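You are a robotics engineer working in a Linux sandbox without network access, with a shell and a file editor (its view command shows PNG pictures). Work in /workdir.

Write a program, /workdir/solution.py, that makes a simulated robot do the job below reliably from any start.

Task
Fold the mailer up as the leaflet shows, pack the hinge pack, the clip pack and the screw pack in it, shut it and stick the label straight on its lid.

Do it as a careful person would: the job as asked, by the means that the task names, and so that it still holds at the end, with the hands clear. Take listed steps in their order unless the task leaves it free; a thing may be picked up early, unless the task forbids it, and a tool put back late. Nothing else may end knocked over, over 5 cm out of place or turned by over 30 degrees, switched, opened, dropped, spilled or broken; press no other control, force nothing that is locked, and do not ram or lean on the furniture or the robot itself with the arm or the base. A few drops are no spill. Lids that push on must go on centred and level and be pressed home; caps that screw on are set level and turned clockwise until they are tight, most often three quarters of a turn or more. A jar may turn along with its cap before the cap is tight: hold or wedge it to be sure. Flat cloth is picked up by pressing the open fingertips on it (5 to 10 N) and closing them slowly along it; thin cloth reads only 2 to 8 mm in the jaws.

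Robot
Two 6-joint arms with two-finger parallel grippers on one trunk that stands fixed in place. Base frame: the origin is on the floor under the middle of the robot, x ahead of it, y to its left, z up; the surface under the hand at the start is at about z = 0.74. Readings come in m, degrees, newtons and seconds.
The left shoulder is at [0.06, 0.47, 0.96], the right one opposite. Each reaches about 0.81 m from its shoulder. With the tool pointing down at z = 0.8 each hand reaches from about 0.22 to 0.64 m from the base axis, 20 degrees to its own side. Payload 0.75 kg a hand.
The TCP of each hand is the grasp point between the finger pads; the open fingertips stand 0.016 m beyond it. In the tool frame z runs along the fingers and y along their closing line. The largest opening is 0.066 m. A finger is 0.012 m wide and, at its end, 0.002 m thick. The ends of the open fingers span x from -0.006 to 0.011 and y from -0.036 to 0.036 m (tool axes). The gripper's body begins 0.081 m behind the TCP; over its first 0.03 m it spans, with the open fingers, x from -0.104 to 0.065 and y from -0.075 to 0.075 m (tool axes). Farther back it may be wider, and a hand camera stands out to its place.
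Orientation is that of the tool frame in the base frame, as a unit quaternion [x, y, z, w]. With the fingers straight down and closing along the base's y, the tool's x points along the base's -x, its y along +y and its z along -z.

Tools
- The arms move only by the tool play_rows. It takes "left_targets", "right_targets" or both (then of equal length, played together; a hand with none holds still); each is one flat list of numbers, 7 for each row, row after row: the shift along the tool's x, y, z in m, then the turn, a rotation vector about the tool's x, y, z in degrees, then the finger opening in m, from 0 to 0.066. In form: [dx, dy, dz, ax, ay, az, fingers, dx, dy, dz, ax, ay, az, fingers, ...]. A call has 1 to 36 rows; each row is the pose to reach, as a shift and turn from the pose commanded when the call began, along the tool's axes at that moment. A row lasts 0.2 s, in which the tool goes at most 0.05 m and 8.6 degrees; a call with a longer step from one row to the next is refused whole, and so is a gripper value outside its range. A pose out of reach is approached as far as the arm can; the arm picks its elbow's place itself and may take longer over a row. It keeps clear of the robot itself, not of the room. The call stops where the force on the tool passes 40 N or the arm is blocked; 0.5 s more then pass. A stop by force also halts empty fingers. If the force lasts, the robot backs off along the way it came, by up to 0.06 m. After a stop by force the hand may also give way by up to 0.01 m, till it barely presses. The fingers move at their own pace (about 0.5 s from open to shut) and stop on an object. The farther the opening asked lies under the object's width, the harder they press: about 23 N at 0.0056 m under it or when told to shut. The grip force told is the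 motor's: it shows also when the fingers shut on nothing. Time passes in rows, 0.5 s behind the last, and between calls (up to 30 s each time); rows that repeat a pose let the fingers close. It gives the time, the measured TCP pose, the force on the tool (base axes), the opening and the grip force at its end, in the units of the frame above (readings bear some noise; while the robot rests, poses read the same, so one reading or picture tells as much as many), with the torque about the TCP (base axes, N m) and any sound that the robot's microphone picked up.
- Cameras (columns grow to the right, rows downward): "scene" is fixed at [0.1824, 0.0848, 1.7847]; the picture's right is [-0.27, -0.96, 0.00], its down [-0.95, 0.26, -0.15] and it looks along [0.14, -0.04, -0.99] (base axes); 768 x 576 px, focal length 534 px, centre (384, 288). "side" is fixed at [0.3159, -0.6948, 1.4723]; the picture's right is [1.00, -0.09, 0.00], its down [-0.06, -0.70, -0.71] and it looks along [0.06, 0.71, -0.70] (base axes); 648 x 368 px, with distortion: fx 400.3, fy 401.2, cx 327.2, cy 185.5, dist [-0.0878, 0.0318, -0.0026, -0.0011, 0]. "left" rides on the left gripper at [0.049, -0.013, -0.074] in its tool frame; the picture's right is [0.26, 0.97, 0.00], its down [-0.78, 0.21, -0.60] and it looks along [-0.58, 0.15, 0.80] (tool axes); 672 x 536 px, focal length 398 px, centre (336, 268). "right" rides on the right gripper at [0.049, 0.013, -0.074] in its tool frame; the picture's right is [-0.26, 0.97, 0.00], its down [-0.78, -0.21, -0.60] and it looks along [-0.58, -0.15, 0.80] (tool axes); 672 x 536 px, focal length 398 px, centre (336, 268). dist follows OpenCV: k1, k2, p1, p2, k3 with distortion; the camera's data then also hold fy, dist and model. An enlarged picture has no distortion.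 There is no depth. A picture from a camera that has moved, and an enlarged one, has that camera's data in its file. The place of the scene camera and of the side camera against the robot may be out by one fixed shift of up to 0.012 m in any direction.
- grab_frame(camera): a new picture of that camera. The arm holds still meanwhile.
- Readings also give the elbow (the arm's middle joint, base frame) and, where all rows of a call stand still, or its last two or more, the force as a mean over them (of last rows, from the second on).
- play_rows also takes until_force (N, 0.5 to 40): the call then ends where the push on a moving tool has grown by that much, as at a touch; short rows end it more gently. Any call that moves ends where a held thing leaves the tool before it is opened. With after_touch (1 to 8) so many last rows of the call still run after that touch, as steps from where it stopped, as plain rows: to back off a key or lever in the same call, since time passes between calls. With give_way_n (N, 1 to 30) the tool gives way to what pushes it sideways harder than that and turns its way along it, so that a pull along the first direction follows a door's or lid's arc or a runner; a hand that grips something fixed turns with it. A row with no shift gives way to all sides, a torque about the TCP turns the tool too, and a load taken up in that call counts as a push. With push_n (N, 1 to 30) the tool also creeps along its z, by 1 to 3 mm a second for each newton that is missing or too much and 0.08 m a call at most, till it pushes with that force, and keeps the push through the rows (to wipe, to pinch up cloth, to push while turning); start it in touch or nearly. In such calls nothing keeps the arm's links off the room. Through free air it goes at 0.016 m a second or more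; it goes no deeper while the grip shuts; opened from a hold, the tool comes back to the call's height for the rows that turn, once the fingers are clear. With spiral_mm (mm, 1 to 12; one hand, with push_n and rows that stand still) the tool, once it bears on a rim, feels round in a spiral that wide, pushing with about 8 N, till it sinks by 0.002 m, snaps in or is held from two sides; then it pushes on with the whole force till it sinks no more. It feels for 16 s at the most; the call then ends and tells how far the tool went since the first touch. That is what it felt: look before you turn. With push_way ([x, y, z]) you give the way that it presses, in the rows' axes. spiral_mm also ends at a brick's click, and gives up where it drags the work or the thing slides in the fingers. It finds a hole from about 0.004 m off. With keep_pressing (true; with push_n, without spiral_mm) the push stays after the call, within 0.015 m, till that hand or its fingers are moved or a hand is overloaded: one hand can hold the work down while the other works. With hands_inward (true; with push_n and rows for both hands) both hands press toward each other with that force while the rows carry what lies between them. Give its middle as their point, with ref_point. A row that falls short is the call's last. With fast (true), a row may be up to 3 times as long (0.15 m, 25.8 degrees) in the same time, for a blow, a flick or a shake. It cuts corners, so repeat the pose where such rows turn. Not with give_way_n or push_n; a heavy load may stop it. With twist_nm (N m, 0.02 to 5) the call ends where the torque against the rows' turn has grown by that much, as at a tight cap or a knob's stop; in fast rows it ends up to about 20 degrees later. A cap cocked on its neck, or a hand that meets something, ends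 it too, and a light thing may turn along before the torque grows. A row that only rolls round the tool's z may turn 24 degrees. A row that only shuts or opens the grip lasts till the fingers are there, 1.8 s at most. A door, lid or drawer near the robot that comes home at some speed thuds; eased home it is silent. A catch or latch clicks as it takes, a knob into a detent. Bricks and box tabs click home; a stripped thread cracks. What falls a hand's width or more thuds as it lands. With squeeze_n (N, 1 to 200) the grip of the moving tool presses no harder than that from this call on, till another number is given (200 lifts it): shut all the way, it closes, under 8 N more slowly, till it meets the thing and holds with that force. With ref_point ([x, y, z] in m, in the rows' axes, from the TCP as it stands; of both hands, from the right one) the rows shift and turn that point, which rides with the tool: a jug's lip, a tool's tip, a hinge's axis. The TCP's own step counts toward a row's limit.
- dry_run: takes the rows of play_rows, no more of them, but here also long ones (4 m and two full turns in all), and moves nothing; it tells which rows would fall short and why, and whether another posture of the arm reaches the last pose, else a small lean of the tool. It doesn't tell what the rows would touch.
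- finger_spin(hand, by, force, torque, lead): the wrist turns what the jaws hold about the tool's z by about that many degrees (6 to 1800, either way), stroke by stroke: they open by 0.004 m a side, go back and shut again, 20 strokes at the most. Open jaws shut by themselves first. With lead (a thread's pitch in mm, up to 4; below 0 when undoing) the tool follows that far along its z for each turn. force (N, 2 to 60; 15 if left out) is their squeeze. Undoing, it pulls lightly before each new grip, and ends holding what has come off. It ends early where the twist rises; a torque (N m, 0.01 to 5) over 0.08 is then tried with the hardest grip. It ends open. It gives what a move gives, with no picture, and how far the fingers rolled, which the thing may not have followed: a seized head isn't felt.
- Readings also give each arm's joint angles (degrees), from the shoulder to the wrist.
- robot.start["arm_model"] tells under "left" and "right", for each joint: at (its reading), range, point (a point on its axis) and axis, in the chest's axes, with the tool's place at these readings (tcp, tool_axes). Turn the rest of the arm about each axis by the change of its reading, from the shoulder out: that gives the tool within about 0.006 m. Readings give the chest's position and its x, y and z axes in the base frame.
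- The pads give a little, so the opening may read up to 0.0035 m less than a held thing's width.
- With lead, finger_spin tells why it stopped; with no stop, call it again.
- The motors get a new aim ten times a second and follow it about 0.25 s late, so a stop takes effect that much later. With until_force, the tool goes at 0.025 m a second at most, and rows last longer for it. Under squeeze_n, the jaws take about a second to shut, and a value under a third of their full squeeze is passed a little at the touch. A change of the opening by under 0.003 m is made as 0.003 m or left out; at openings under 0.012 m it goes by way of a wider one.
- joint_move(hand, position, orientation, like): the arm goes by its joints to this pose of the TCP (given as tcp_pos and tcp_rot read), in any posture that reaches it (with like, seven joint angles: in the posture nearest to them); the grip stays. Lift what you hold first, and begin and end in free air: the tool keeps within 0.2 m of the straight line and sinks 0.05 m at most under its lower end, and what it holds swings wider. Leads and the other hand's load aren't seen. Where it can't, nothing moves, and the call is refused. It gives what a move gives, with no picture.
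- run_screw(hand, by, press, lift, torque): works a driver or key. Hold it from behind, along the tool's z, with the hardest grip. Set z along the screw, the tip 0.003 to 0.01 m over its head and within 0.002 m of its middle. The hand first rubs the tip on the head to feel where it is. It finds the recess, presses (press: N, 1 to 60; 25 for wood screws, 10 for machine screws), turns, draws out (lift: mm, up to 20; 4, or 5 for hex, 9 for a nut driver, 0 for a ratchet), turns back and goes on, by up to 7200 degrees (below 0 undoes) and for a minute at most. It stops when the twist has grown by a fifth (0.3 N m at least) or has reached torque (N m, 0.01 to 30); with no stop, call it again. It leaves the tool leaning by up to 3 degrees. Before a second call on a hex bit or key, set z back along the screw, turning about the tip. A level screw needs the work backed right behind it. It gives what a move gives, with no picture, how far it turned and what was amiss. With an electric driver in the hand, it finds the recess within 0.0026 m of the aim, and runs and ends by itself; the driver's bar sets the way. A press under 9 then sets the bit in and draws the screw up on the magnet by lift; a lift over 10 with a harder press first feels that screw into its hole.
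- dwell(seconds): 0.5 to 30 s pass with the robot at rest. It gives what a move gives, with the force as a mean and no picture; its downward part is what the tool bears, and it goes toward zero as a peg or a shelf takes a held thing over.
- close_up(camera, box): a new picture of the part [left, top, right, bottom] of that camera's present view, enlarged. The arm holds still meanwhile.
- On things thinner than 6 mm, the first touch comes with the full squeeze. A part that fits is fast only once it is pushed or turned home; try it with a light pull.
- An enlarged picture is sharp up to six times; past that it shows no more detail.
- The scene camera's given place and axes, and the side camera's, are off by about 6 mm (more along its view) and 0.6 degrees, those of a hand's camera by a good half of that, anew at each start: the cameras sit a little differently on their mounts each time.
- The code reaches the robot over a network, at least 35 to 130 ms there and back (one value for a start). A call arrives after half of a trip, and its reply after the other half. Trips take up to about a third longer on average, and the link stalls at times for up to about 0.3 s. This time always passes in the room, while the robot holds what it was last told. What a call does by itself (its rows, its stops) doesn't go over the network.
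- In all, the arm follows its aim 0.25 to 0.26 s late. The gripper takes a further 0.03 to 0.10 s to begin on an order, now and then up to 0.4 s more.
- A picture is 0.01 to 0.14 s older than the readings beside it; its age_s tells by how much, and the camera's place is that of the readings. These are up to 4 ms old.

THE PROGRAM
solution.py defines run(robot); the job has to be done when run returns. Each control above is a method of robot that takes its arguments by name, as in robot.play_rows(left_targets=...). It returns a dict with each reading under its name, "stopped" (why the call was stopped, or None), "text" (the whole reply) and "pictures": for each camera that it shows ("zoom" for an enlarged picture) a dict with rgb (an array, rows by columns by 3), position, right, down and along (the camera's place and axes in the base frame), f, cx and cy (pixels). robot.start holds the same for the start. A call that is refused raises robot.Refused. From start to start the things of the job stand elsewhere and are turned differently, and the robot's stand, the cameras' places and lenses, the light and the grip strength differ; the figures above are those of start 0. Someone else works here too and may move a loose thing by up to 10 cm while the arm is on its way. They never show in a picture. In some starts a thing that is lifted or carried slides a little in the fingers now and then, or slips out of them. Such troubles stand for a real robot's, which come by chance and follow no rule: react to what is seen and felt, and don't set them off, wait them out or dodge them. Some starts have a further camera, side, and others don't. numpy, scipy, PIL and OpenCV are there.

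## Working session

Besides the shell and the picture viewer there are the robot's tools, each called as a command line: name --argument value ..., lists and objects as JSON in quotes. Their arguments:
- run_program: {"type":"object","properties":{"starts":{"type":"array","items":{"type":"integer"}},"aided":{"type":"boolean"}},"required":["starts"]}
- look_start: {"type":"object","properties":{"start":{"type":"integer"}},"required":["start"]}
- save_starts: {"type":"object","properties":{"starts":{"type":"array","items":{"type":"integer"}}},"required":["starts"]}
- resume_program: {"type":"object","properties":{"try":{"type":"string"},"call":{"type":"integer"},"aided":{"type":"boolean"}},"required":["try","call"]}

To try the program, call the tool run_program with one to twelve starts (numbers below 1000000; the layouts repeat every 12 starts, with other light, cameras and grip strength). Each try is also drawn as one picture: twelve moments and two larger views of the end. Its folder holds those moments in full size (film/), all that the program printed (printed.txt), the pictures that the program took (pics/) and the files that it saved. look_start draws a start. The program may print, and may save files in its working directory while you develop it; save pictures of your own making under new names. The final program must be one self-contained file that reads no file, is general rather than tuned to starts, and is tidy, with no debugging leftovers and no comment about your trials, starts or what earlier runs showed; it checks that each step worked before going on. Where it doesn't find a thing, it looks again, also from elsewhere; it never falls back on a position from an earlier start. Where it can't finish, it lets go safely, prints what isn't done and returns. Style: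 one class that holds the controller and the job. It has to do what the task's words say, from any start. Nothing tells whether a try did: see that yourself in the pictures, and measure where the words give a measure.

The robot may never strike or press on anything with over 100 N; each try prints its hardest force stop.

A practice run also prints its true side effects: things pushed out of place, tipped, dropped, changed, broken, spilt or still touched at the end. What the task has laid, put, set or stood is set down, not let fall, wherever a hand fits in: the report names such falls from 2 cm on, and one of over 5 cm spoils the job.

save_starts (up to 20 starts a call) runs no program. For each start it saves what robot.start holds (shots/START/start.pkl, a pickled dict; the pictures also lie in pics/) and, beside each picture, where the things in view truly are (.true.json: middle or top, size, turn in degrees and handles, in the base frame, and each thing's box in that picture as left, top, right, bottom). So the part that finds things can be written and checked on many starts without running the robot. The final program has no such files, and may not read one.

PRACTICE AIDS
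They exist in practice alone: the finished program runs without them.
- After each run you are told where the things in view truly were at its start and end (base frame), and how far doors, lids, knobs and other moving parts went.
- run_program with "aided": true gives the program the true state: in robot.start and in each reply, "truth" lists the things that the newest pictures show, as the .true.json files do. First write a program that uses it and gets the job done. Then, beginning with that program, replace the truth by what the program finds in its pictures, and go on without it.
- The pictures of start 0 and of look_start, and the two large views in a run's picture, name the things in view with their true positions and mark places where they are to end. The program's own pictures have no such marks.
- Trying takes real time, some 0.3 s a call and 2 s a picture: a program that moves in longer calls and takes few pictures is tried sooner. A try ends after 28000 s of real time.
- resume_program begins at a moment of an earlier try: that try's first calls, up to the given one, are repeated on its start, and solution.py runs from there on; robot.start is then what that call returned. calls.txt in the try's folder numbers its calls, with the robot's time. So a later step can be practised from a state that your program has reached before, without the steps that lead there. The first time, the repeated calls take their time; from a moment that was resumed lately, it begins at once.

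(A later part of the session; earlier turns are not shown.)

```bash
cd /workdir && cat src/a_head.py src/b_ctl.py
```

```text
"""Fold a roll-end mailer, pack three packs in it, shut it and label it."""
import re
from contextlib import suppress
from itertools import product

import cv2
import numpy as np
from scipy.ndimage import map_coordinates
from scipy.optimize import least_squares
from scipy.spatial.transform import Rotation

A = np.array
HANDS = ("left", "right")
SIDE = {"left": -1, "right": 1}     # the end of the mailer (sign of its x) that a hand serves
OTHER = {"left": "right", "right": "left"}

# Lengths are in mm and angles in degrees. The mailer's frame has its origin on the table
# under the middle of the floor, x along the long side and y towards the lid.
TABLE = 740.0
TIP = A([1.5, 0, 16])               # middle of the finger ends, in the tool frame
JOINT_MIN = A([-175, -104, 2, -175, -105, -175.0])
JOINT_MAX = A([175, 70, 178, 175, 126, 175.0])
STIFFNESS = A([43, 265, 227, 10.4, 37, 10.4])   # N m per radian
# How far out an arm may be: its joint zeros, its shoulder, the seat of its fingers and its camera's mount.
ARM_SPREAD = A([1, 0.7, 0.7, 3, 3, 4, 5, 5, 3, 2.5, 2.5, 2.5, 0.4, 0.4, 0.1, 4, 4, 4, 1, 1, 1])
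# A finger: half its width and its thickness at the end, and the slopes of its four faces.
FINGER = (4.92, 2.02, 0.09, 0.425, 0.35, 0.2)
# A hand as boxes, from its fingertips: three stretches of the shut fingers, rail, the two cameras, body.
HAND_BOXES = A([((-10, -9, -20), (8, 9, 0)), ((-20, -20, -50), (14, 20, -20)), ((-30, -36, -97), (20, 36, -50)),
                ((-35, -76, -125), (20, 76, -97)), ((30, -24, -112), (64, 24, -82)), ((-115, -22, -160), (-40, 22, -97)),
                ((-38, -32, -250), (38, 32, -125))])
HAND = np.vstack([np.stack(np.meshgrid(*(np.linspace(a, b, 2 + (b - a) // 20) for a, b in zip(*box))), -1).reshape(-1, 3)
                  for box in HAND_BOXES])
# What stands round the work place: the edge of the robot's stand and the leaflet.
ROOM = A([(180, y, 833) for y in range(-600, 600, 15)]
         + [(615 + 0.45 * z, y, TABLE + z) for y in range(-300, 300, 20) for z in range(0, 260, 20)])
# Azimuth, pitch, roll and place of the right hand for calibration; the left hand mirrors them.
SURVEY = [(230, 80, 0, 160, 140, 70), (200, 50, 0, -40, 100, 110), (110, 60, -120, 180, -20, 150),
          (160, 80, 30, 160, -60, 80), (160, 40, 150, 220, -20, 150), (220, 40, 150, 140, 20, 150),
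          (140, 50, 120, -80, 160, 110), (110, 50, 0, 40, 20, 110)]
UP = A([0, 0, 1.0])
SET = 0.6                           # the share of a fold that a crease keeps when it is held a while
# Where the middle of the mailer's floor is brought: while it is flat, for its left end, for the rest, for the label.
HOME, LEFT_WORK, RIGHT_WORK, LABEL_WORK = A([(338, -15.0), (380, -15), (380, 40), (394, 40)])
# Each pack: its strongest colour and by how much at least, its size, and its place on the mailer's floor.
PACKS = {"hinge pack": (2, 0.18, (70, 42, 17), (46, 6)), "clip pack": (1, 0.16, (70, 36, 17), (-49, 6)),
         "screw pack": (0, 0.43, (55, 36, 17), (-3, 6))}
CUBE = A(list(product((-0.5, 0.5), (-0.5, 0.5), (0, 1))))
PACK_TOP = A(list(product(np.linspace(-0.5, 0.5, 6), np.linspace(-0.5, 0.5, 4), [1])))
# Points round the label with their outward normals; the height of its feeder; its place on the lid.
LABEL_RIM, LABEL_OUT = A([((side * 30, y, 0), (side, 0, 0)) for side in (-1, 1) for y in range(-39, 40, 3)]
                         + [((x, end * 42.5, 0), (0, end, 0)) for end in (-1, 1) for x in range(-27, 28, 3)]).swapaxes(0, 1)
FEEDER_HEIGHT = 75
LABEL_PLACE = A([20, 2, 56.5])


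def turn(axis, angle):
    c, s = np.cos(np.radians(angle)), np.sin(np.radians(angle))
    return A({"x": [[1, 0, 0], [0, c, -s], [0, s, c]], "y": [[c, 0, s], [0, 1, 0], [-s, 0, c]],
              "z": [[c, -s, 0], [s, c, 0], [0, 0, 1]]}[axis])


def rotation(vector):
    return Rotation.from_rotvec(vector, degrees=True).as_matrix()


def rotvec(matrix):
    return Rotation.from_matrix(matrix).as_rotvec(degrees=True)


def norm(v):
    return np.linalg.norm(v, axis=-1)


def unit(v):
    return v / (norm(v)[..., None] + 1e-9)


def wrap(angle, period=360):
    return (angle + period / 2) % period - period / 2


def chain(hand, q):
    """Joint axes, joint points, fingertip place and tool axes for six joint angles."""
    m = SIDE[hand]
    shoulder = A([60, -470.0 * m, 960])
    r0 = turn("z", m * q[0])
    r1 = r0 @ turn("y", q[1])
    r2 = r1 @ turn("y", q[2])
    r3 = r2 @ turn("z", m * q[3])
    tool = r3 @ turn("y", q[4]) @ turn("z", m * q[5])
    elbow = shoulder + r1 @ A([60, 0, 300.0])
    wrist = elbow + 300 * r2[:, 2]
    axes = A([[0, 0, m], r0[:, 1], r0[:, 1], m * r2[:, 2], r3[:, 1], m * tool[:, 2]])
    return axes, A([shoulder, shoulder, elbow, wrist, wrist, wrist]), wrist + tool @ (TIP + [0, 0, 200]), tool


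def forward(hand, q):
    return chain(hand, q)[2:]


def inverse(hand, place, tool, bent=1):
    """The joint angles that put the fingertips there, with the wrist bent down (1) or up (-1), or None."""
    m = SIDE[hand]
    w = place - tool @ (TIP + [0, 0, 200]) - [60, -470.0 * m, 960]
    upper, out = np.hypot(60, 300), np.hypot(w[0], w[1])
    c = (w @ w - upper ** 2 - 300 ** 2) / (600 * upper)
    if abs(c) > 1:
        return None
    bend, kink = np.arccos(c), np.arctan2(60, 300)
    lean = np.arctan2(out, w[2]) - np.arctan2(300 * np.sin(bend), upper + 300 * np.cos(bend))
    q0, q1, q2 = np.degrees([np.arctan2(w[1], w[0]), lean - kink, bend + kink])
    r = (turn("z", q0) @ turn("y", q1 + q2)).T @ tool
    q3, q5 = np.degrees([np.arctan2(bent * r[1, 2], bent * r[0, 2]), np.arctan2(bent * r[2, 1], -bent * r[2, 0])])
    q = A([m * q0, q1, q2, m * q3, bent * np.degrees(np.arccos(np.clip(r[2, 2], -1, 1))), m * q5])
    return q if (q >= JOINT_MIN).all() and (q <= JOINT_MAX).all() else None


def yielding(hand, q, force):
    """Per joint: how far it yields to gravity and to the tool's push, and its friction band."""
    axes, points, tip, tool = chain(hand, q)
    shoulder, elbow, wrist = points[1:4]
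    masses = [(1, 0.8, shoulder + 0.7 * (elbow - shoulder)), (2, 0.55, elbow + 0.6 * (wrist - elbow)),
              (4, 0.15, wrist + 45 * tool[:, 2]), (5, 0.59, wrist + tool @ A([-27, 0, 111]))]
    load = np.zeros(6)
    for last, mass, centre in masses:
        load[:last + 1] += (axes * np.cross(centre - points, [0, 0, -0.00981 * mass])).sum(1)[:last + 1]
    push = (axes * np.cross(tip - points, force / 1000)).sum(1)
    sag = A([0, 0.175, 0.183, 0.35, 0.22, 0]) * load
    band = A([0.27, 0.155, 0.122, 0.17, 0.17, 0.29]) + A([0, 0.091, 0.112, 0, 0, 0]) * abs(load)
    return sag - np.degrees(push / STIFFNESS), band


def pointing(azimuth, pitch, roll=0):
    """Tool axes that point at that azimuth and so far below level; at roll 0 the jaws close level."""
    return turn("z", azimuth) @ turn("y", 90 + pitch) @ turn("z", roll)


def clearance(points, place, tool, opening=0, laden=False):
    """How far a hand in this pose, with a pack in it if it is laden, stays from the nearest of these points."""
    points = (points - place) @ tool
    wider = np.outer([1, 1, 1, 0, 0, 0, 0], [0, opening / 2, 0])
    wider[0] += laden * A([28, 0, 12])
    beyond = np.maximum(HAND_BOXES[:, 0] - wider - points[:, None], points[:, None] - HAND_BOXES[:, 1] - wider)
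    return norm(beyond.clip(0)).min()


def posed(hand, place, azimuth, pitch, roll=0):
    """A place and tool axes given for the right hand, mirrored if it is the left one."""
    m = SIDE[hand]
    return A(place, float) * [m, 1, 1], pointing(90 + m * (azimuth - 90), pitch, m * roll)


# The die-cut blank: half its outline, and the slots in its floor.
HALF = [(0, -98), (6, -99.5), (10, -104), (11.5, -109), (95.5, -109), (95.5, -107.3), (119.5, -105.5),
        (145, -91.5), (145, -60.5), (140.5, -56.5), (98, -56.5), (98, -54), (104, -55.3), (153.3, -55.3),
        (153.3, -51.8), (160.5, -51.5), (212.7, -48.5), (212.7, -39), (215.7, -36.5), (215.7, -20),
        (212.7, -17.5), (212.7, 17.5), (215.7, 20), (215.7, 36.5), (212.7, 39), (212.7, 48.5), (160.5, 51.5),
        (153.3, 51.8), (153.3, 55.3), (104, 55.3), (98, 54), (98, 56.5), (140.5, 56.5), (145, 60.5), (145, 91.5),
        (119.5, 105.5), (95.5, 107.3), (95.5, 109), (87.5, 109), (87.5, 111), (99, 114), (108, 120.5),
        (116.5, 130), (126, 143), (132.7, 155), (132.7, 190.5), (87.5, 206), (87.5, 213), (82, 213), (82, 238),
        (80.5, 246), (75.5, 253.5), (68.5, 258.5), (60, 260.5), (0, 260.5)]
OUTLINE = A(HALF + [(-x, y) for x, y in HALF[-2:0:-1]])
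SLOTS = [A([(x - 2.2, y - 11), (x - 2.2, y + 11), (x + 2.2, y + 11), (x + 2.2, y - 11)])
         for x in (-91.3, 91.3) for y in (-28, 28)]


# The panels of the right half: parent, a point of the crease, the way outward from it, and the outline.
SHAPES = {
    "floor": (None, (0, 0), (0, 0), [(98, -54), (98, 54)]),
    "front": ("floor", (0, -54), (0, -1), [(0, -98), (6, -99.5), (11.5, -109), (95.5, -109), (95.5, -54)]),
    "back": ("floor", (0, 54), (0, 1), [(95.5, 54), (95.5, 109)]),
    "lid": ("back", (0, 109), (0, 1), [(87.5, 109), (87.5, 213)]),
    "tuck": ("lid", (0, 213), (0, 1), [(82, 213), (82, 238), (80.5, 246), (75.5, 253.5), (68.5, 258.5), (60, 260.5)]),
    "front ear": ("front", (95.5, 0), (1, 0), [(95.5, -107.3), (119.5, -105.5), (145, -91.5), (145, -60.5),
                                               (140.5, -56.5), (95.5, -56.5)]),
    "back ear": ("back", (95.5, 0), (1, 0), [(95.5, 56.5), (140.5, 56.5), (145, 60.5), (145, 91.5), (119.5, 105.5),
                                             (95.5, 107.3)]),
    "wing": ("lid", (87.5, 0), (1, 0), [(87.5, 111), (99, 114), (108, 120.5), (116.5, 130), (126, 143), (132.7, 155),
                                        (132.7, 190.5), (87.5, 206)]),
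    "outer": ("floor", (98, 0), (1, 0), [(98, -55), (153.3, -55.3), (153.3, 55.3), (98, 55)]),
    "top": ("outer", (153.3, 0), (1, 0), [(153.3, -51.8), (160.3, -51.5), (160.3, 51.5), (153.3, 51.8)]),
    "inner": ("top", (160.3, 0), (1, 0), [(160.3, -51.5), (212.7, -48.5), (212.7, 48.5), (160.3, 51.5)]),
}


def flat_panels():
    """Each panel's parent, hinge point, way outward and outline; side panels go by (name, side)."""
    found = {}
    for name, (parent, point, outward, outline) in SHAPES.items():
        for side in ((-1, 1) if outward[0] else (0,)):
            key, flip = ((name, side), [side, 1]) if side else (name, [1, 1])
            shape = A(outline) * flip if side else np.vstack([outline, A(outline)[::-1] * [-1, 1]])
            found[key] = (parent if parent in found else (parent, side), np.r_[A(point) * flip, 1.5], A(outward) * flip, shape)
    return found


PANELS = flat_panels()
# The cut edges of each panel, as pairs of points in the middle of the card's thickness.
CUTS = {key: A([[(*a, 1.5), (*b, 1.5)] for a, b in zip(shape, np.roll(shape, -1, 0))
                if norm(b - a) > 4 and cv2.pointPolygonTest(OUTLINE.astype(np.float32), tuple((a + b) / 2), True) < 1.5]).reshape(-1, 2, 3)
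        for key, (*_, shape) in PANELS.items()}


def dots(shape, pitch):
    """Points that cover a polygon."""
    low, high = shape.min(0), shape.max(0)
    grid = product(*(np.linspace(a, b, 2 + int((b - a) / pitch)) for a, b in zip(low, high)))
    return A([*shape, *(p for p in grid if cv2.pointPolygonTest(shape.astype(np.float32), p, True) > -1)])


DOTS = {key: dots(shape, 12) for key, (*_, shape) in PANELS.items()}
# Points round each panel: the panel's number, the place on the flat blank and the way along the rim.
RIM_PANEL, RIM, RIM_ALONG = map(A, zip(*(
    (k, [*point, 1.5], [*unit(b - a), 0]) for k, (*_, shape) in enumerate(PANELS.values())
    for a, b in zip(shape, np.roll(shape, -1, 0)) for point in np.linspace(a, b, 1 + round(norm(b - a) / 5))[1:-1])))


# How the outer wall, top and inner wall of a side may stand, from flat to locked.
SIDE_STATES = [(0, 0, 0), (0, 0, 25), (0, 20, 10), (20, 30, 10), (35, 38, 15), (50, 38, 10), (50, 42, 20), (50, 46, 40),
               (50, 46, 65), (65, 50, 20), (65, 50, 60), (90, 90, 90)]


# How lid and tuck flap may stand once the flap is creased, from upright to shut.
LID_STATES = [{"lid": lid, "tuck": 64 if lid < 66 else 88} for lid in range(0, 91, 3)]


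def side_folds(side, angles):
    return {(name, side): float(angle) for name, angle in zip(("outer", "top", "inner"), angles)}


def panels(folds):
    """Axes, shift and flat outline of each panel for these crease angles."""
    found = {}
    for key, (parent, hinge, outward, shape) in PANELS.items():
        axes, shift = found.get(parent, (np.eye(3), np.zeros(3)))[:2]
        fold = turn("y", -outward[0] * folds.get(key, 0)) if outward[0] else turn("x", outward[1] * folds.get(key, 0))
        found[key] = (axes @ fold, shift + axes @ (hinge - fold @ hinge), shape)
    return found


def spot(folds, panel, x, y, z=1.5):
    """Where a point of the flat blank comes to lie."""
    axes, shift, _ = panels(folds)[panel]
    return axes @ [x, y, z] + shift


# Strokes of the right hand that fold a panel; the left hand mirrors them. Each row: the crease's angle; the
# point that the finger touches, as on the flat blank; azimuth, pitch and roll of the hand; its opening; its push.
PAGE = [(0, 104, 180, 9.7, 180, 36, 90, 66, 0), (10, 104.5, 179, 16, 173, 24, 72, 66, 0.8),
        (20, 105, 178, 18.5, 171, 16, 60, 66, 1.1), (50, 105, 178, 18.5, 172, 16, 35, 66, 1.1),
        (90, 105, 178, 18.5, 168, 16, 10, 66, 1.1)]
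BACK = [(40, 80, 185, 3, 187, 8, 45, 0, 1), (70, 80, 185, 5, 200, 10, 30, 0, 1), (90, 80, 185, 5, 205, 15, 20, 0, 1),
        (130, 80, 185, 6, 203, 35, 0, 0, 1), (170, 80, 185, 7, 198, 55, 0, 0, 1)]
BACK_LOW = [(70, 70, 122, -3, 207, 27, 40, 0, 1.7), (95, 70, 122, -2.5, 217, 33, 40, 0, 1.7),
            (125, 70, 122, -2, 226, 36, 40, 0, 1.7), (152, 70, 122, -1.5, 226, 38, 40, 0, 1.9)]
FRONT = [(20, -25, -97, -14.5, 135, 76, 135, 66, 2.3), (50, -25, -92, -7, 135, 76, 135, 66, 2.3),
         (75, -25, -91, 0, 135, 76, 135, 66, 2.8), (90, -25, -92, 0, 132, 72, 126, 66, 3.2),
         (125, -25, -93, 0, 130, 64, 112, 66, 3.2), (160, -25, -94, 0, 130, 62, 106, 66, 3.4)]
EARS = {"front ear": [(0, 133, -81, -3, 178, 42, 120, 0, 0.9), (45, 133, -81, -2.5, 170, 41, 120, 0, 0.9),
                      (90, 133, -81, -2.5, 169, 40, 112, 0, 0.9), (120, 133, -81, -2.5, 175, 41, 100, 0, 0.9),
                      (150, 133, -81, -2.5, 184, 42, 110, 0, 0.9)],
        "back ear": [(0, 133, 81, -3, 202, 47, 100, 0, 0.9), (45, 133, 81, -2.5, 188, 40, 100, 0, 0.9),
                     (90, 133, 81, -2.5, 172, 39, 80, 0, 0.9), (150, 133, 81, -2.5, 157, 39, 80, 0, 0.9)]}
WING = [(0, 121, 148, -3, 208, 22, -90, 0, 2.1), (30, 121, 148, -2.5, 200, 22, -90, 0, 2.1),
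        (90, 121, 148, -2.5, 180, 22, -90, 0, 1.8), (145, 121, 149, -2.5, 160, 22, -90, 0, 1.5),
        (170, 121, 150, -2.5, 149, 22, -90, 0, 1.4)]
NUDGE = {"back": BACK_LOW, "front": [(0, 76, -100, -3, 90, 75, 0, 0, 0.6)]}
# A side is pushed just beyond its inner crease, so that the two creases below take the fold.
< truncated lines 270-347 >
class Trouble(Exception):
    """A step could not be done."""


class Job:
    # ------------------------------------------------------------------ the arms
    def __init__(self, robot):
        self.robot, self.now = robot, robot.start
        self.todo = "placing the blank"                         # the step in hand
        self.table = TABLE
        self.origin, self.yaw = A([350, 0, TABLE]), -90.0       # the mailer's frame
        self.zero = {h: np.zeros(6) for h in HANDS}             # true less read joint angles
        self.mount = {h: np.zeros(6) for h in HANDS}            # true less told place of a hand camera
        self.scene_fix = np.zeros(6)
        self.shift = {h: np.zeros(3) for h in HANDS}            # true less told place of a shoulder
        self.wrist = {h: np.zeros(6) for h in HANDS}            # true less told seat of the fingers
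        self.folds = dict.fromkeys(list(PANELS)[1:], 0.0)       # the angle of each crease
        self.room = ROOM                                        # points on other things, in the base frame
        self.grip, self.bent = {h: 66.0 for h in HANDS}, {h: 1 for h in HANDS}
        self.sent, self.goal, self.way, self.trim, self.push = {}, {}, {}, {}, {}
        self.clicks = 0                                         # how many the microphone has picked up
        self.locked = set()                                     # sides whose tabs have clicked
        self.packs = {}                                         # each pack's foot, yaw and size as last seen
        self.laid = set()                                       # packs that a hand has set in the mailer
        self.adrift = set()                                     # hands whose command is not exactly known
        for h in HANDS:
            self.push[h] = np.zeros(3)
            self.rest(h)
        self.scene = View(robot.start["pictures"]["scene"])
        self.cast = {camera: self.colour_cast(View(robot.start["pictures"][camera])) for camera in ("scene", *HANDS)}

    def call(self, name, **arguments):
        try:
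            reply = getattr(self.robot, name)(**arguments)
        except self.robot.Refused as refusal:
            raise Trouble(str(refusal)) from None
        if "left_tcp_pos" in reply:
            self.now = reply
        self.clicks += sum(heard.count("click") for heard in re.findall("heard:.*", reply["text"]))
        return reply

    def reading(self, h):
        tool = Rotation.from_quat(self.now[h + "_tcp_rot"]).as_matrix()
        return 1000 * A(self.now[h + "_tcp_pos"]) + tool @ TIP, tool

    def joints(self, h):
        """The joint angles as read, refined by the finer reading of the tool's pose."""
        coarse = np.delete(A(self.now[h + "_joint angles"], float), 2)
        fine = inverse(h, *self.reading(h), np.copysign(1, coarse[4]))
        return fine if fine is not None and abs(fine - coarse).max() < 1 else coarse

    def opening(self, h):
        return 1000 * self.now[h + "_opening"]

    def stopped(self, h):
        """After a stop the robot commands the pose that it measured; an arm that rests on nothing has sagged since."""
        q = self.joints(h)
        self.sent[h] = forward(h, q - (self.push[h][2] > -10) * yielding(h, q, np.zeros(3))[0])
        self.adrift.add(h)

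    def rest(self, h):
        """Takes the arm's present pose as its aim."""
        self.stopped(h)
        self.goal[h], self.way[h], self.trim[h], self.push[h] = self.joints(h), np.zeros(6), np.zeros(6), np.zeros(3)

    def anchor(self, h):
        """Rows are relative; in free air, this gives the hand the command that it is thought to have."""
        place, tool = self.sent[h]
        self.call("joint_move", hand=h, position=((place - tool @ TIP) / 1000).tolist(),
                  orientation=Rotation.from_matrix(tool).as_quat().tolist(), like=np.insert(self.goal[h], 2, 0).tolist())
        self.adrift.discard(h)

    def rebend(self, h, bent):
        """Bends a wrist down (1) or up (-1), high over its own side of the table."""
        if self.bent[h] != bent:
            place = self.local([440, -330 * SIDE[h], self.table + 220])
            tools = {1: pointing(25 * SIDE[h] - self.yaw, 78), -1: pointing(10 * SIDE[h] - self.yaw, 28, 90 * SIDE[h])}
            self.fly(**{h: (place, tools[-bent])})
            self.bent[h] = bent
            q = self.goal[h] = self.solve(h, place, tools[bent])
            self.sent[h] = forward(h, q - yielding(h, q, np.zeros(3))[0])
            self.anchor(h)

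    def world(self, place):
        return self.origin + A(place, float) @ turn("z", self.yaw).T

    def local(self, place):
        return (A(place, float) - self.origin) @ turn("z", self.yaw)

    def true_pose(self, h, q):
        place, tool = forward(h, q + self.zero[h])
        return place + self.shift[h] + tool @ self.wrist[h][:3], tool @ rotation(self.wrist[h][3:])

    def pose_at(self, h, q):
        place, tool = self.true_pose(h, q)
        return self.local(place), turn("z", -self.yaw) @ tool

    def pose(self, h):
        """Where the fingertips truly are, in the mailer's frame."""
        return self.pose_at(h, self.joints(h))

    def aim(self, h):
        return self.pose_at(h, self.goal[h])

    def lag(self, h):
        return self.pose(h)[0] - self.aim(h)[0]

    def solve(self, h, place, tool):
        tool = turn("z", self.yaw) @ tool @ rotation(-self.wrist[h][3:])
        q = inverse(h, self.world(place) - self.shift[h] - tool @ self.wrist[h][:3], tool, self.bent[h])
        return None if q is None else q - self.zero[h]

    def reach(self, h, place, tool):
        """Joint angles for a pose; at the end of the arm's reach the tool leans a little, away from the shoulder."""
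        lean = unit(np.cross(tool[:, 2], place - self.local([60, -470 * SIDE[h], 960])))
        for angle in np.arange(0, 12, 0.5):
            q = self.solve(h, place, rotation(angle * lean) @ tool)
            if q is not None:
                return q
        raise Trouble(f"the {h} hand cannot reach {np.round(self.world(place))}")

    def easy(self, h, place, tool):
        """Whether a pose lies well within reach, with the wrist bent enough to be steered."""
        q = self.solve(h, place, tool)
        return q is not None and q[2] > 34 and abs(q[4]) > 24

    def path(self, h, stops, step=30, swing=6.5):
        """Rows (joints, opening, push) through stops of (place, tool axes, opening, push); None keeps one."""
        rows = []
        last = [*self.aim(h), self.grip[h], self.push[h]]
        for stop in stops:
            stop = list(stop) + [None] * 4
            new = [a if b is None else A(b, float) for a, b in zip(last, stop)]
            spin = rotvec(last[1].T @ new[1])
            n = int(np.ceil(max(1, norm(new[0] - last[0]) / step, norm(spin) / swing, norm(new[3] - last[3]) / 4) - 1e-3))
            for u in np.arange(1, n + 1) / n:
                q = self.reach(h, last[0] + u * (new[0] - last[0]), last[1] @ rotation(u * spin))
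                rows.append((q, float(new[2]), last[3] + u * (new[3] - last[3])))
            last = new
        return rows

    @staticmethod
    def sweep(h, q0, q1):
        """Joint angles, row by row, of a quick move through free air."""
        places, tools = zip(*(forward(h, q) for q in np.linspace(q0, q1, 11)))
        pace = max(norm(np.diff(places, axis=0)).max() / 72,
                   max(norm(rotvec(a.T @ b)) for a, b in zip(tools, tools[1:])) / 17)
        n = int(np.ceil(10 * pace)) + 1
        return [q0 + u * (q1 - q0) for u in (np.r_[0.5, np.arange(1.5, n - 1), n - 1] / (n - 1) if n > 1 else [1])]

    def obstacles(self, h, but=None):
        """Points on all that a hand has to keep clear of, but for the pack of that name."""
        card = np.vstack([DOTS[key] @ axes[:, :2].T + shift + 1.5 * axes[:, 2]
                          for key, (axes, shift, _) in panels(self.folds).items()])
        place, tool = self.aim(OTHER[h])
        return np.vstack([card[card[:, 2] > 6], place + HAND @ tool.T, self.local(self.room)]
                         + [self.local(self.pack_top(name)) for name in self.packs if name != but])

    def route(self, h, place, tool, grip=None, load=None):
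        """Rows that take the arm by its joints to a pose, with a detour where the direct way is not clear."""
        grip = self.grip[h] if grip is None else grip
        start, goal, points = self.goal[h], self.reach(h, place, tool), self.obstacles(h, load)
        width = max(grip, self.grip[h], self.opening(h))

        def near(q):
            place, tool = self.pose_at(h, q)
            ways = [(0, 0, 70), (0, -50, 90), (90 * SIDE[h], -30, 60), -90 * tool[:, 2], (0, -40, 170), (120 * SIDE[h], -60, 150)]
            ways = [(0, 0, 30), (70 * SIDE[h], 0, 10), (90 * SIDE[h], -60, 20), (0, -70, 20), *ways[:2]] if load else ways
            return [q] + [v for v in (self.solve(h, place + way, tool) for way in ways) if v is not None]

        def risk(q0, q1):
            count = 2 + int(abs(q1 - q0).max() / 3)
            poses = [self.pose_at(h, q) for q in np.linspace(q0, q1, count)[1:-1]]
            return sum(max(0, 22 - min(clearance(points, *pose, width, bool(load)), pose[0][2] + 5)) ** 2 / 20
                       for pose in poses) + abs(q1 - q0).max() / 30

        legs = [(start, goal)]
        if risk(start, goal) > abs(goal - start).max() / 30 + 3:
            outs, ins = ([(risk(q, v), v) for v in near(q)] for q in (start, goal))
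            (_, out), (_, into) = min(product(outs, ins), key=lambda p: p[0][0] + p[1][0] + risk(p[0][1], p[1][1]))
            legs = [(a, b) for a, b in ((start, out), (out, into), (into, goal)) if a is not b]
        rows = [q for a, b in legs for q in [*self.sweep(h, a, b), b]][:-1]
        return [(q, grip, np.zeros(3)) for q in rows]

    def play(self, plans, ways=None, resume=6, **options):
        """Plays rows for one hand or both, with each joint's sag and friction made up for."""
        count = max(map(len, plans.values()))
        for first in range(0, count, 36):
            targets = {}
            for h, plan in plans.items():
                origin, axes = self.sent[h]
                origin, targets[h + "_targets"] = origin - axes @ TIP, []
                for k in range(first, min(first + 36, count)):
                    q, self.grip[h], self.push[h] = plan[min(k, len(plan) - 1)]
                    self.way[h] = ways[h] if ways else np.clip(self.way[h] + (q - self.goal[h]) / 0.1, -1, 1)
                    self.goal[h] = q
                    sag, band = yielding(h, q, turn("z", self.yaw) @ self.push[h])
                    place, tool = self.sent[h] = forward(h, q - sag + band * self.way[h] + self.trim[h])
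                    shift = (place - tool @ TIP - origin) @ axes / 1000
                    targets[h + "_targets"] += [*map(float, shift), *map(float, rotvec(axes.T @ tool)),
                                                float(np.clip(self.grip[h] / 1000, 0, 0.066))]
            reply = self.call("play_rows", **targets, **options)
            if "held thing" in (reply["stopped"] or "") and resume:
                # Card that yields between the fingers is taken for a thing that slips: go on from there.
                done = first + int(re.search(r"row (\d+)", reply["stopped"])[1]) - 1
                for h in HANDS:
                    self.stopped(h)
                rest = {h: plans.get(h, [])[done:] or [(self.goal[h], self.grip[h], self.push[h])] for h in HANDS}
                return self.play(rest, resume=resume - 1, **options)
            astray = any(norm(self.lag(h)) > 35 + 5 * norm(self.push[h][:2]) for h in plans)
            if reply["stopped"] or "out of reach" in reply["text"] or astray:
                for h in HANDS if reply["stopped"] else plans:
                    self.rest(h)
                raise Trouble(reply["stopped"] or "a hand fell short of its way")

    def go(self, h, *stops, step=30, swing=6.5, **options):
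        """Takes a hand through stops. If the other holds the mailer down, it takes up the sideways push."""
        plans, other = {h: self.path(h, stops, step, swing)}, OTHER[h]
        if self.push[other][2] < -10:
            plans[other] = [(self.goal[other], self.grip[other], self.push[other] + 0.8 * (self.push[h] - push) * [1, 1, 0])
                            for *_, push in plans[h]]
        self.play(plans, **options)

    def fly(self, **poses):
        """Takes hands through free air to (place, tool axes[, opening])."""
        for h in poses:
            self.trim[h] = np.zeros(6)
        self.play({h: self.route(h, *pose) for h, pose in poses.items()}, fast=True)
        for h in self.adrift & set(poses):
            self.anchor(h)

    def settle(self, *hands, within=0.8):
        """Trims the command of hands in free air till they stand where they should."""
        for most in (16, 10, 8, 8):
            plans, ways = {}, {}
            for h in (h for h in hands if norm(self.lag(h)) > within):
                if norm(self.lag(h)) > most:
                    raise Trouble(f"something is in the {h} hand's way")
                error = self.goal[h] - self.joints(h)
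                error *= abs(error) > [0.04, 0.04, 0.05, 0.1, 0.1, 0.3]
                back = (error != 0) & (error * self.way[h] <= 0)
                self.trim[h] = self.trim[h] + np.clip(np.where(back, 0.5, 1) * error, -1, 1)
                plans[h], ways[h] = [(self.goal[h], self.grip[h], self.push[h])], np.where(back, np.sign(error), self.way[h])
            if not plans:
                break
            self.play(plans, ways)

    def park(self, *hands):
        """Takes hands up and aside, out of the scene camera's way."""
        for h in hands:
            self.rebend(h, 1)
        poses = {h: (self.local([300, -400 * SIDE[h], self.table + 230]), pointing(55 * SIDE[h] - self.yaw, 75)) for h in hands}
        if self.adrift or any(norm(self.aim(h)[0] - place) > 1 for h, (place, _) in poses.items()):
            self.fly(**poses)

    def venture(self, step):
        """Does a step; if it meets with trouble, says so and draws the hands back."""
        try:
            step()
        except Trouble as trouble:
            print(f"Trouble with {self.todo}: {trouble}")
            self.let_go()

    def let_go(self):
        """Takes all pushes off and draws the hands back from the work, the one that holds it down last."""
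        for h in sorted(HANDS, key=lambda h: -self.push[h][2]):
            place, tool = self.aim(h)
            ways = (-65 * tool[:, 2] + 10 * UP, 65 * UP, 30 * UP) if place[2] < 170 else ()
            for way in ways:
                try:
                    self.go(h, (None, None, None, 0 * UP), (None, None, min(66, self.opening(h) + 10)), (None,),
                            (place + way,), step=12)
                    break
                except Trouble:
                    place = self.aim(h)[0]
```

```bash
cd /workdir && sed -n 265,352p src/a_head.py; cat src/d_place.py
```

```text
WING = [(0, 121, 148, -3, 208, 22, -90, 0, 2.1), (30, 121, 148, -2.5, 200, 22, -90, 0, 2.1),
        (90, 121, 148, -2.5, 180, 22, -90, 0, 1.8), (145, 121, 149, -2.5, 160, 22, -90, 0, 1.5),
        (170, 121, 150, -2.5, 149, 22, -90, 0, 1.4)]
NUDGE = {"back": BACK_LOW, "front": [(0, 76, -100, -3, 90, 75, 0, 0, 0.6)]}
# A side is pushed just beyond its inner crease, so that the two creases below take the fold.
OUTER = [(0, 197, -12, 1, 192, 36, -90, 66, 0), (35, 170, -12, 0, 192, 36, -90, 66, 1.1), (90, 170, -12, -0.5, 192, 36, -90, 66, 1.7)]
TOP = [(0, 170, -12, -0.5, 192, 36, -90, 66, 2.5), (15, 170, -12, -0.5, 192, 36, -90, 66, 4.2), (90, 170, -12, -1.5, 192, 40, -90, 66, 4.2)]
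# Strokes that roll a side, in the plane across its creases. Each row: x and z of the upper finger; pitch and opening of
# the hand; the push along x and z. ROLL is led into by ROLL_HIGH, or by ROLL_LOW if the inner wall has been turned over before.
ROLL_HIGH = [(152, 100, 69, 46, 0, 0), (140, 67, 69, 46, 0, 0), (128, 67, 69, 46, -0.5, 0), (105, 72, 69, 46, -1.2, -0.3),
             (80, 69, 69, 46, -1.2, -0.8)]
ROLL_LOW = [(100, 120, 69, 66, 0, 0), (78, 64, 69, 66, 0, 0), (60, 65, 69, 66, -1.5, 0), (44, 68, 69, 66, -2.5, 0)]
ROLL = [(56, 65, 69, 46, -2.5, -1), (63, 57, 76, 37, -2.5, -2.5), (69, 51, 82, 30, -2.5, -4),
        (70, 44, 86, 29, -2, -4), (70, 30, 88, 29, -1.5, -4), (70, 12, 89, 29, -0.5, -4), (71, 12, 89, 28, 0, 0)]
PINCH = [(x, 12, 89, opening, 0, 0) for x, opening in ((78, 21), (83, 16), (87, 12), (89, 9), (89, 6))]
# The stroke that shuts the lid, with the far finger on the lid and the near one on the tuck flap. Each row: the
# lid's angle; y of the far finger, as on the flat blank; pitch and opening of the hand; the push along y and z.
TIP_LID = [(-7, 198, 97, 66, 0, 0), (15, 198, 97, 66, -1.3, -0.4), (40, 198, 97, 66, -1, -1.2), (60, 198, 95, 66, -0.7, -2),
           (78, 198, 90, 66, -0.3, -2.5)]
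STRADDLE = [(60, 198, 95, 66, -0.3, -0.6), (38, 200, 99, 66, 0, 0), (32, 184, 103, 66, 0, 0), (46, 176, 102, 66, -0.2, -0.3)]
PRESS_LID = [(74, 176, 66, 41, 0.3, -6), (79, 176, 80, 41, 0, -7), (82, 176, 82, 58, 0, -5), (90, 176, 82, 58, 0, -14)]


def blank_edges():
    """Points on the blank's plain edges, their outward normals, and which of them belong to slots."""
    points, normals, slot = [], [], []
    for k, polygon in enumerate([OUTLINE] + SLOTS):
        for a, b in zip(polygon, np.roll(polygon, -1, 0)):
            length, (x, y) = norm(b - a), abs(a + b) / 2
            if length < 8 or x > 214 or (97 < x < 146 and 53 < y < 58):
                continue
            t = (b - a) / length
            for u in np.linspace(2, length - 2, max(2, int(length / 4))):
                points.append([*(a + t * u), 3])
                normals.append([t[1], -t[0], 0])
                slot.append(k > 0)
    return A(points), A(normals), A(slot)


EDGE, EDGE_OUT, EDGE_SLOT = blank_edges()


class View:
    """A picture with its pinhole camera: axes (right, down, along as columns) and place."""

    def __init__(self, picture, cast=1):
        self.rgb, self.hand, self.cast = picture["rgb"], None, cast
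        self.f, self.centre = picture["f"], A([picture["cx"], picture["cy"]])
        u, _, v = np.linalg.svd(np.c_[picture["right"], picture["down"], picture["along"]])
        self.axes, self.place = u @ v, 1000 * A(picture["position"], float)
        self.soft = cv2.GaussianBlur(self.rgb.astype(np.float32), (0, 0), 0.7) / cast

    def pixel(self, points):
        q = (points - self.place) @ self.axes
        return self.centre + self.f * q[..., :2] / np.maximum(q[..., 2:], 1.0)

    def point(self, pixels, height):
        """Where the rays through these pixels meet a level plane."""
        ray = np.concatenate([(pixels - self.centre) / self.f, np.ones_like(pixels[..., :1])], -1) @ self.axes.T
        return self.place + ray * (height - self.place[2]) / ray[..., 2:]

    def holds(self, pixels, margin=4):
        return ((pixels > margin) & (pixels < A(self.rgb.shape[1::-1]) - margin)).all(-1)

    def edges(self, image, points, along, outward, reach, hidden=None, ridge=False):
        """Seeks the sharpest fall of `image` across each edge point, or its ridge, within `reach` pixels.

        Gives the pixels found, the edge normals in the picture and the size of the fall."""
        at = self.pixel(points)
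        t = self.pixel(points + along) - at
        n = np.c_[t[:, 1], -t[:, 0]] / (norm(t)[:, None] + 1e-9)
        n *= np.sign(((self.pixel(points + outward) - at) * n).sum(1))[:, None]
        steps = np.arange(-reach - 2, reach + 2.01, 0.5)
        where = (at[:, None] + n[:, None] * steps[:, None] - 0.5).transpose(2, 0, 1)[::-1]
        value = map_coordinates(image, where, order=1, mode="nearest")
        fall, steps = value[:, 2:-2] if ridge else value[:, :-4] - value[:, 4:], steps[2:-2]
        if hidden is not None:
            fall *= map_coordinates(hidden, where, order=0, mode="nearest")[:, 2:-2] == 0
        j = np.argmax(fall[:, 1:-1] * (1 - 0.3 * (steps[1:-1] / (reach + 1)) ** 2), 1) + 1
        before, peak, after = (fall[np.arange(len(j)), j + k] for k in (-1, 0, 1))
        shift = steps[j] + 0.5 * np.clip((before - after) / (2 * (before - 2 * peak + after) - 1e-9), -1, 1)
        return at + n * shift[:, None], n, peak * (self.holds(at) & (abs(shift) < reach))


class Trouble(Exception):
    """A step could not be done."""



    # ------------------------------------------------------------------ placing the blank
    def press(self, force, inward=0, height=30, **poses):
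        """Comes down on (place, tool axes[, opening]) and keeps pressing there."""
        self.fly(**{h: (p[0] + height * UP, p[1], p[2] if len(p) > 2 else 0) for h, p in poses.items()})
        self.play({h: self.path(h, [(p[0] + [0, 0, 8],)], 13) for h, p in poses.items()})
        self.settle(*poses)
        self.play({h: self.path(h, [(p[0],), (None, None, None, inward - force * UP)]) for h, p in poses.items()})
        for _ in range(3):
            sunk = {h: self.lag(h)[2] for h in poses if self.lag(h)[2] < -2.5}
            if not sunk:
                return
            if any(self.pose(h)[0][2] < poses[h][0][2] - 12 for h in sunk):
                break
            self.play({h: self.path(h, [(self.aim(h)[0] + [0, 0, depth],)]) for h, depth in sunk.items()})
        raise Trouble("a hand finds nothing to press on")

    def release(self, *hands, up=30):
        """Takes the push off, parts the fingers, which may have caught the card, and lifts the hands."""
        self.play({h: self.path(h, [(None, None, None, 0 * UP), (None, None, max(10, self.grip[h])), (None,),
                                    (self.aim(h)[0] + up * UP,)], 15) for h in hands})

    def fingertip_for(self, h, track):
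        """The steepest tool axes with which a hand can follow these places over the table, or None."""
        if self.world(track)[:, 0].min() < 270:
            return None
        tools = (pointing(55 * SIDE[h] - self.yaw, pitch, 30 * SIDE[h]) for pitch in (85, 72, 60))
        return next((tool for tool in tools if all(self.easy(h, place, tool) for place in track)), None)

    def plan_drag(self):
        """Tracks and tool axes for two fingertips that drag the flat blank a stretch towards its home."""
        middle, rest = A([0, 62, 0.0]), wrap(-90 - self.yaw)
        spots = A([(x, y, 3) for x in range(-200, 201, 20) for y in range(-90, 241, 20)
                   if cv2.pointPolygonTest(OUTLINE.astype(np.float32), (x, y), True) > 16])
        for most, farthest in ((65, 150), (45, 150), (30, 100), (15, 80), (0, 50)):
            angle = np.clip(rest, -most, most)
            goal = [*HOME, 0] + turn("z", -90) @ middle - [55 * min(1, abs(rest - angle) / 20), 0, -self.table]
            shift = self.local(goal) - middle
            shift *= min(1, farthest / (norm(shift) + 1e-6))
            tracks = np.stack([middle + u * shift + (spots - middle) @ turn("z", u * angle).T for u in np.linspace(0, 1, 5)], 1)
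            options = [[(track, tool) for track in tracks for tool in [self.fingertip_for(h, track)] if tool is not None]
                       for h in HANDS]
            pairs = sorted(product(*options), key=lambda pair: (
                abs(norm(pair[0][0][0] - pair[1][0][0]) - 240) + 0.5 * norm(pair[0][0][0] + pair[1][0][0] - 2 * middle)
                + 400 * (pair[0][1][2, 2] + pair[1][1][2, 2])))
            for (left, left_tool), (right, right_tool) in pairs:
                if (self.world(left) - self.world(right))[:, 1].min() > 110 and all(
                        clearance(a + HAND @ left_tool.T, b, right_tool) > 32 for a, b in zip(left, right)):
                    return {"left": (left, left_tool), "right": (right, right_tool)}
        raise Trouble("the blank is out of reach")

    def drag(self, tracks, force=12):
        """Presses fingertips on the card and slides it along their tracks."""
        self.press(force, **{h: (track[0], tool) for h, (track, tool) in tracks.items()})
        count = int(max(norm(np.diff(track, axis=0)).max() for track, _ in tracks.values()) / 10) + 1
        plans = {}
        for h, (track, _) in tracks.items():
            track = track - track[0] + self.aim(h)[0]
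            places = np.vstack([np.linspace(a, b, count + 1)[1:] for a, b in zip(track, track[1:])])
            ways = np.repeat(np.diff(track, axis=0), count, 0)
            pushes = 0.3 * force * ways / (norm(ways)[:, None] + 2) - [0, 0, force]
            plans[h] = self.path(h, [(place, None, None, push) for place, push in zip(places, pushes)])
        self.play(plans)
        for _ in range(3):
            lags = {h: self.lag(h) * [1, 1, 0] for h in tracks if norm(self.lag(h)[:2]) > 3}
            more = {h: min(force / 7, 0.8 * norm(lag) / self.give(h, unit(lag))) * unit(lag) for h, lag in lags.items()}
            if more:
                self.play({h: self.path(h, [(None, None, None, self.push[h] - more[h]), (None,)]) for h in more})
        self.release(*tracks)

    def end_spot(self, h):
        """Where, and with what tool axes, shut fingers can press on their own end of the mailer.

        On a rolled wall the fingers stand side by side: one under the other would dig into its top."""
        if self.folds["inner", SIDE[h]] > 80:
            return posed(h, (86, -28, 61), 180, 28)
        return self.floor_spot(h)

    def floor_spot(self, h):
        flat = max(self.folds[name, SIDE[h]] for name in ("outer", *EARS)) < 30
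        place, tool = posed(h, (80 if flat else 45, -14, 3), 180, 78, -90)
        return place, turn("x", 6) @ tool

    def hold_end(self, h):
        """Holds the mailer down at the hand's own end: by its floor, astride a rolled wall where there is room.

        Once it is packed, it is held by that wall's top."""
        if self.folds["inner", SIDE[h]] <= 80 or abs(self.origin[1]) > 70:
            self.press(18, **{h: self.floor_spot(h)})
        elif any(map(self.in_mailer, self.packs)):
            self.press(16, inward=[-1.3 * SIDE[h], 0, 0], **{h: (*self.end_spot(h), 30)})
        else:
            place, tool = posed(h, (103, -14, 3), 180, 90, -90)
            self.press(20, height=75, **{h: (place, turn("x", 6) @ tool, 60)})

    def bring(self, goal):
        """Slides the mailer till it lies square at that place; it takes two hands to turn it or once it is packed."""
        for _ in range(4):
            shift, angle = self.local([*goal, self.table]), wrap(-90 - self.yaw)
            if norm(shift) < 14 and abs(angle) < 5.5:
                return
            if abs(angle) > 4 or any(map(self.in_mailer, self.packs)):
                spots, angle = {h: self.end_spot(h) for h in HANDS}, np.clip(angle, -25, 25)
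            else:
                h = "left" if self.origin[1] + goal[1] > 30 else "right"
                spots, angle = {h: posed(h, (15, -12, 3), 150, 84, -120)}, 0
            self.drag({h: (A([u * shift + turn("z", u * angle) @ place for u in (0, 0.5, 1)]),
                           turn("z", angle) @ tool) for h, (place, tool) in spots.items()})
            carried = {name: self.local(self.packs[name][0]) for name in self.packs if self.in_mailer(name)}
            self.origin, self.yaw = self.world(shift), self.yaw + angle
            self.packs.update({name: (self.world(foot), self.packs[name][1] + angle, self.packs[name][2]) for name, foot in carried.items()})
            self.look()

    def at_home(self):
        return norm(self.origin[:2] - HOME) < 9 and abs(wrap(self.yaw + 90)) < 3

    def get_ready(self):
        """Calibrates hands and cameras on the flat blank and brings it before the robot, lid away."""
        self.find_blank()
        for _ in range(5):
            before, at_home = self.world(OUTLINE @ np.eye(2, 3)), self.at_home()
            views = self.survey()
            view = self.find_blank()
            if norm(self.world(OUTLINE @ np.eye(2, 3)) - before).max() > 3:
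                continue
            good = self.calibrate(views)
            self.fix_scene(view)
            if good and at_home:
                return
            for _ in range(10):
                if self.at_home():
                    break
                self.venture(lambda: self.drag(self.plan_drag()))
                self.find_blank()
        raise Trouble("the blank could not be placed and measured")
```

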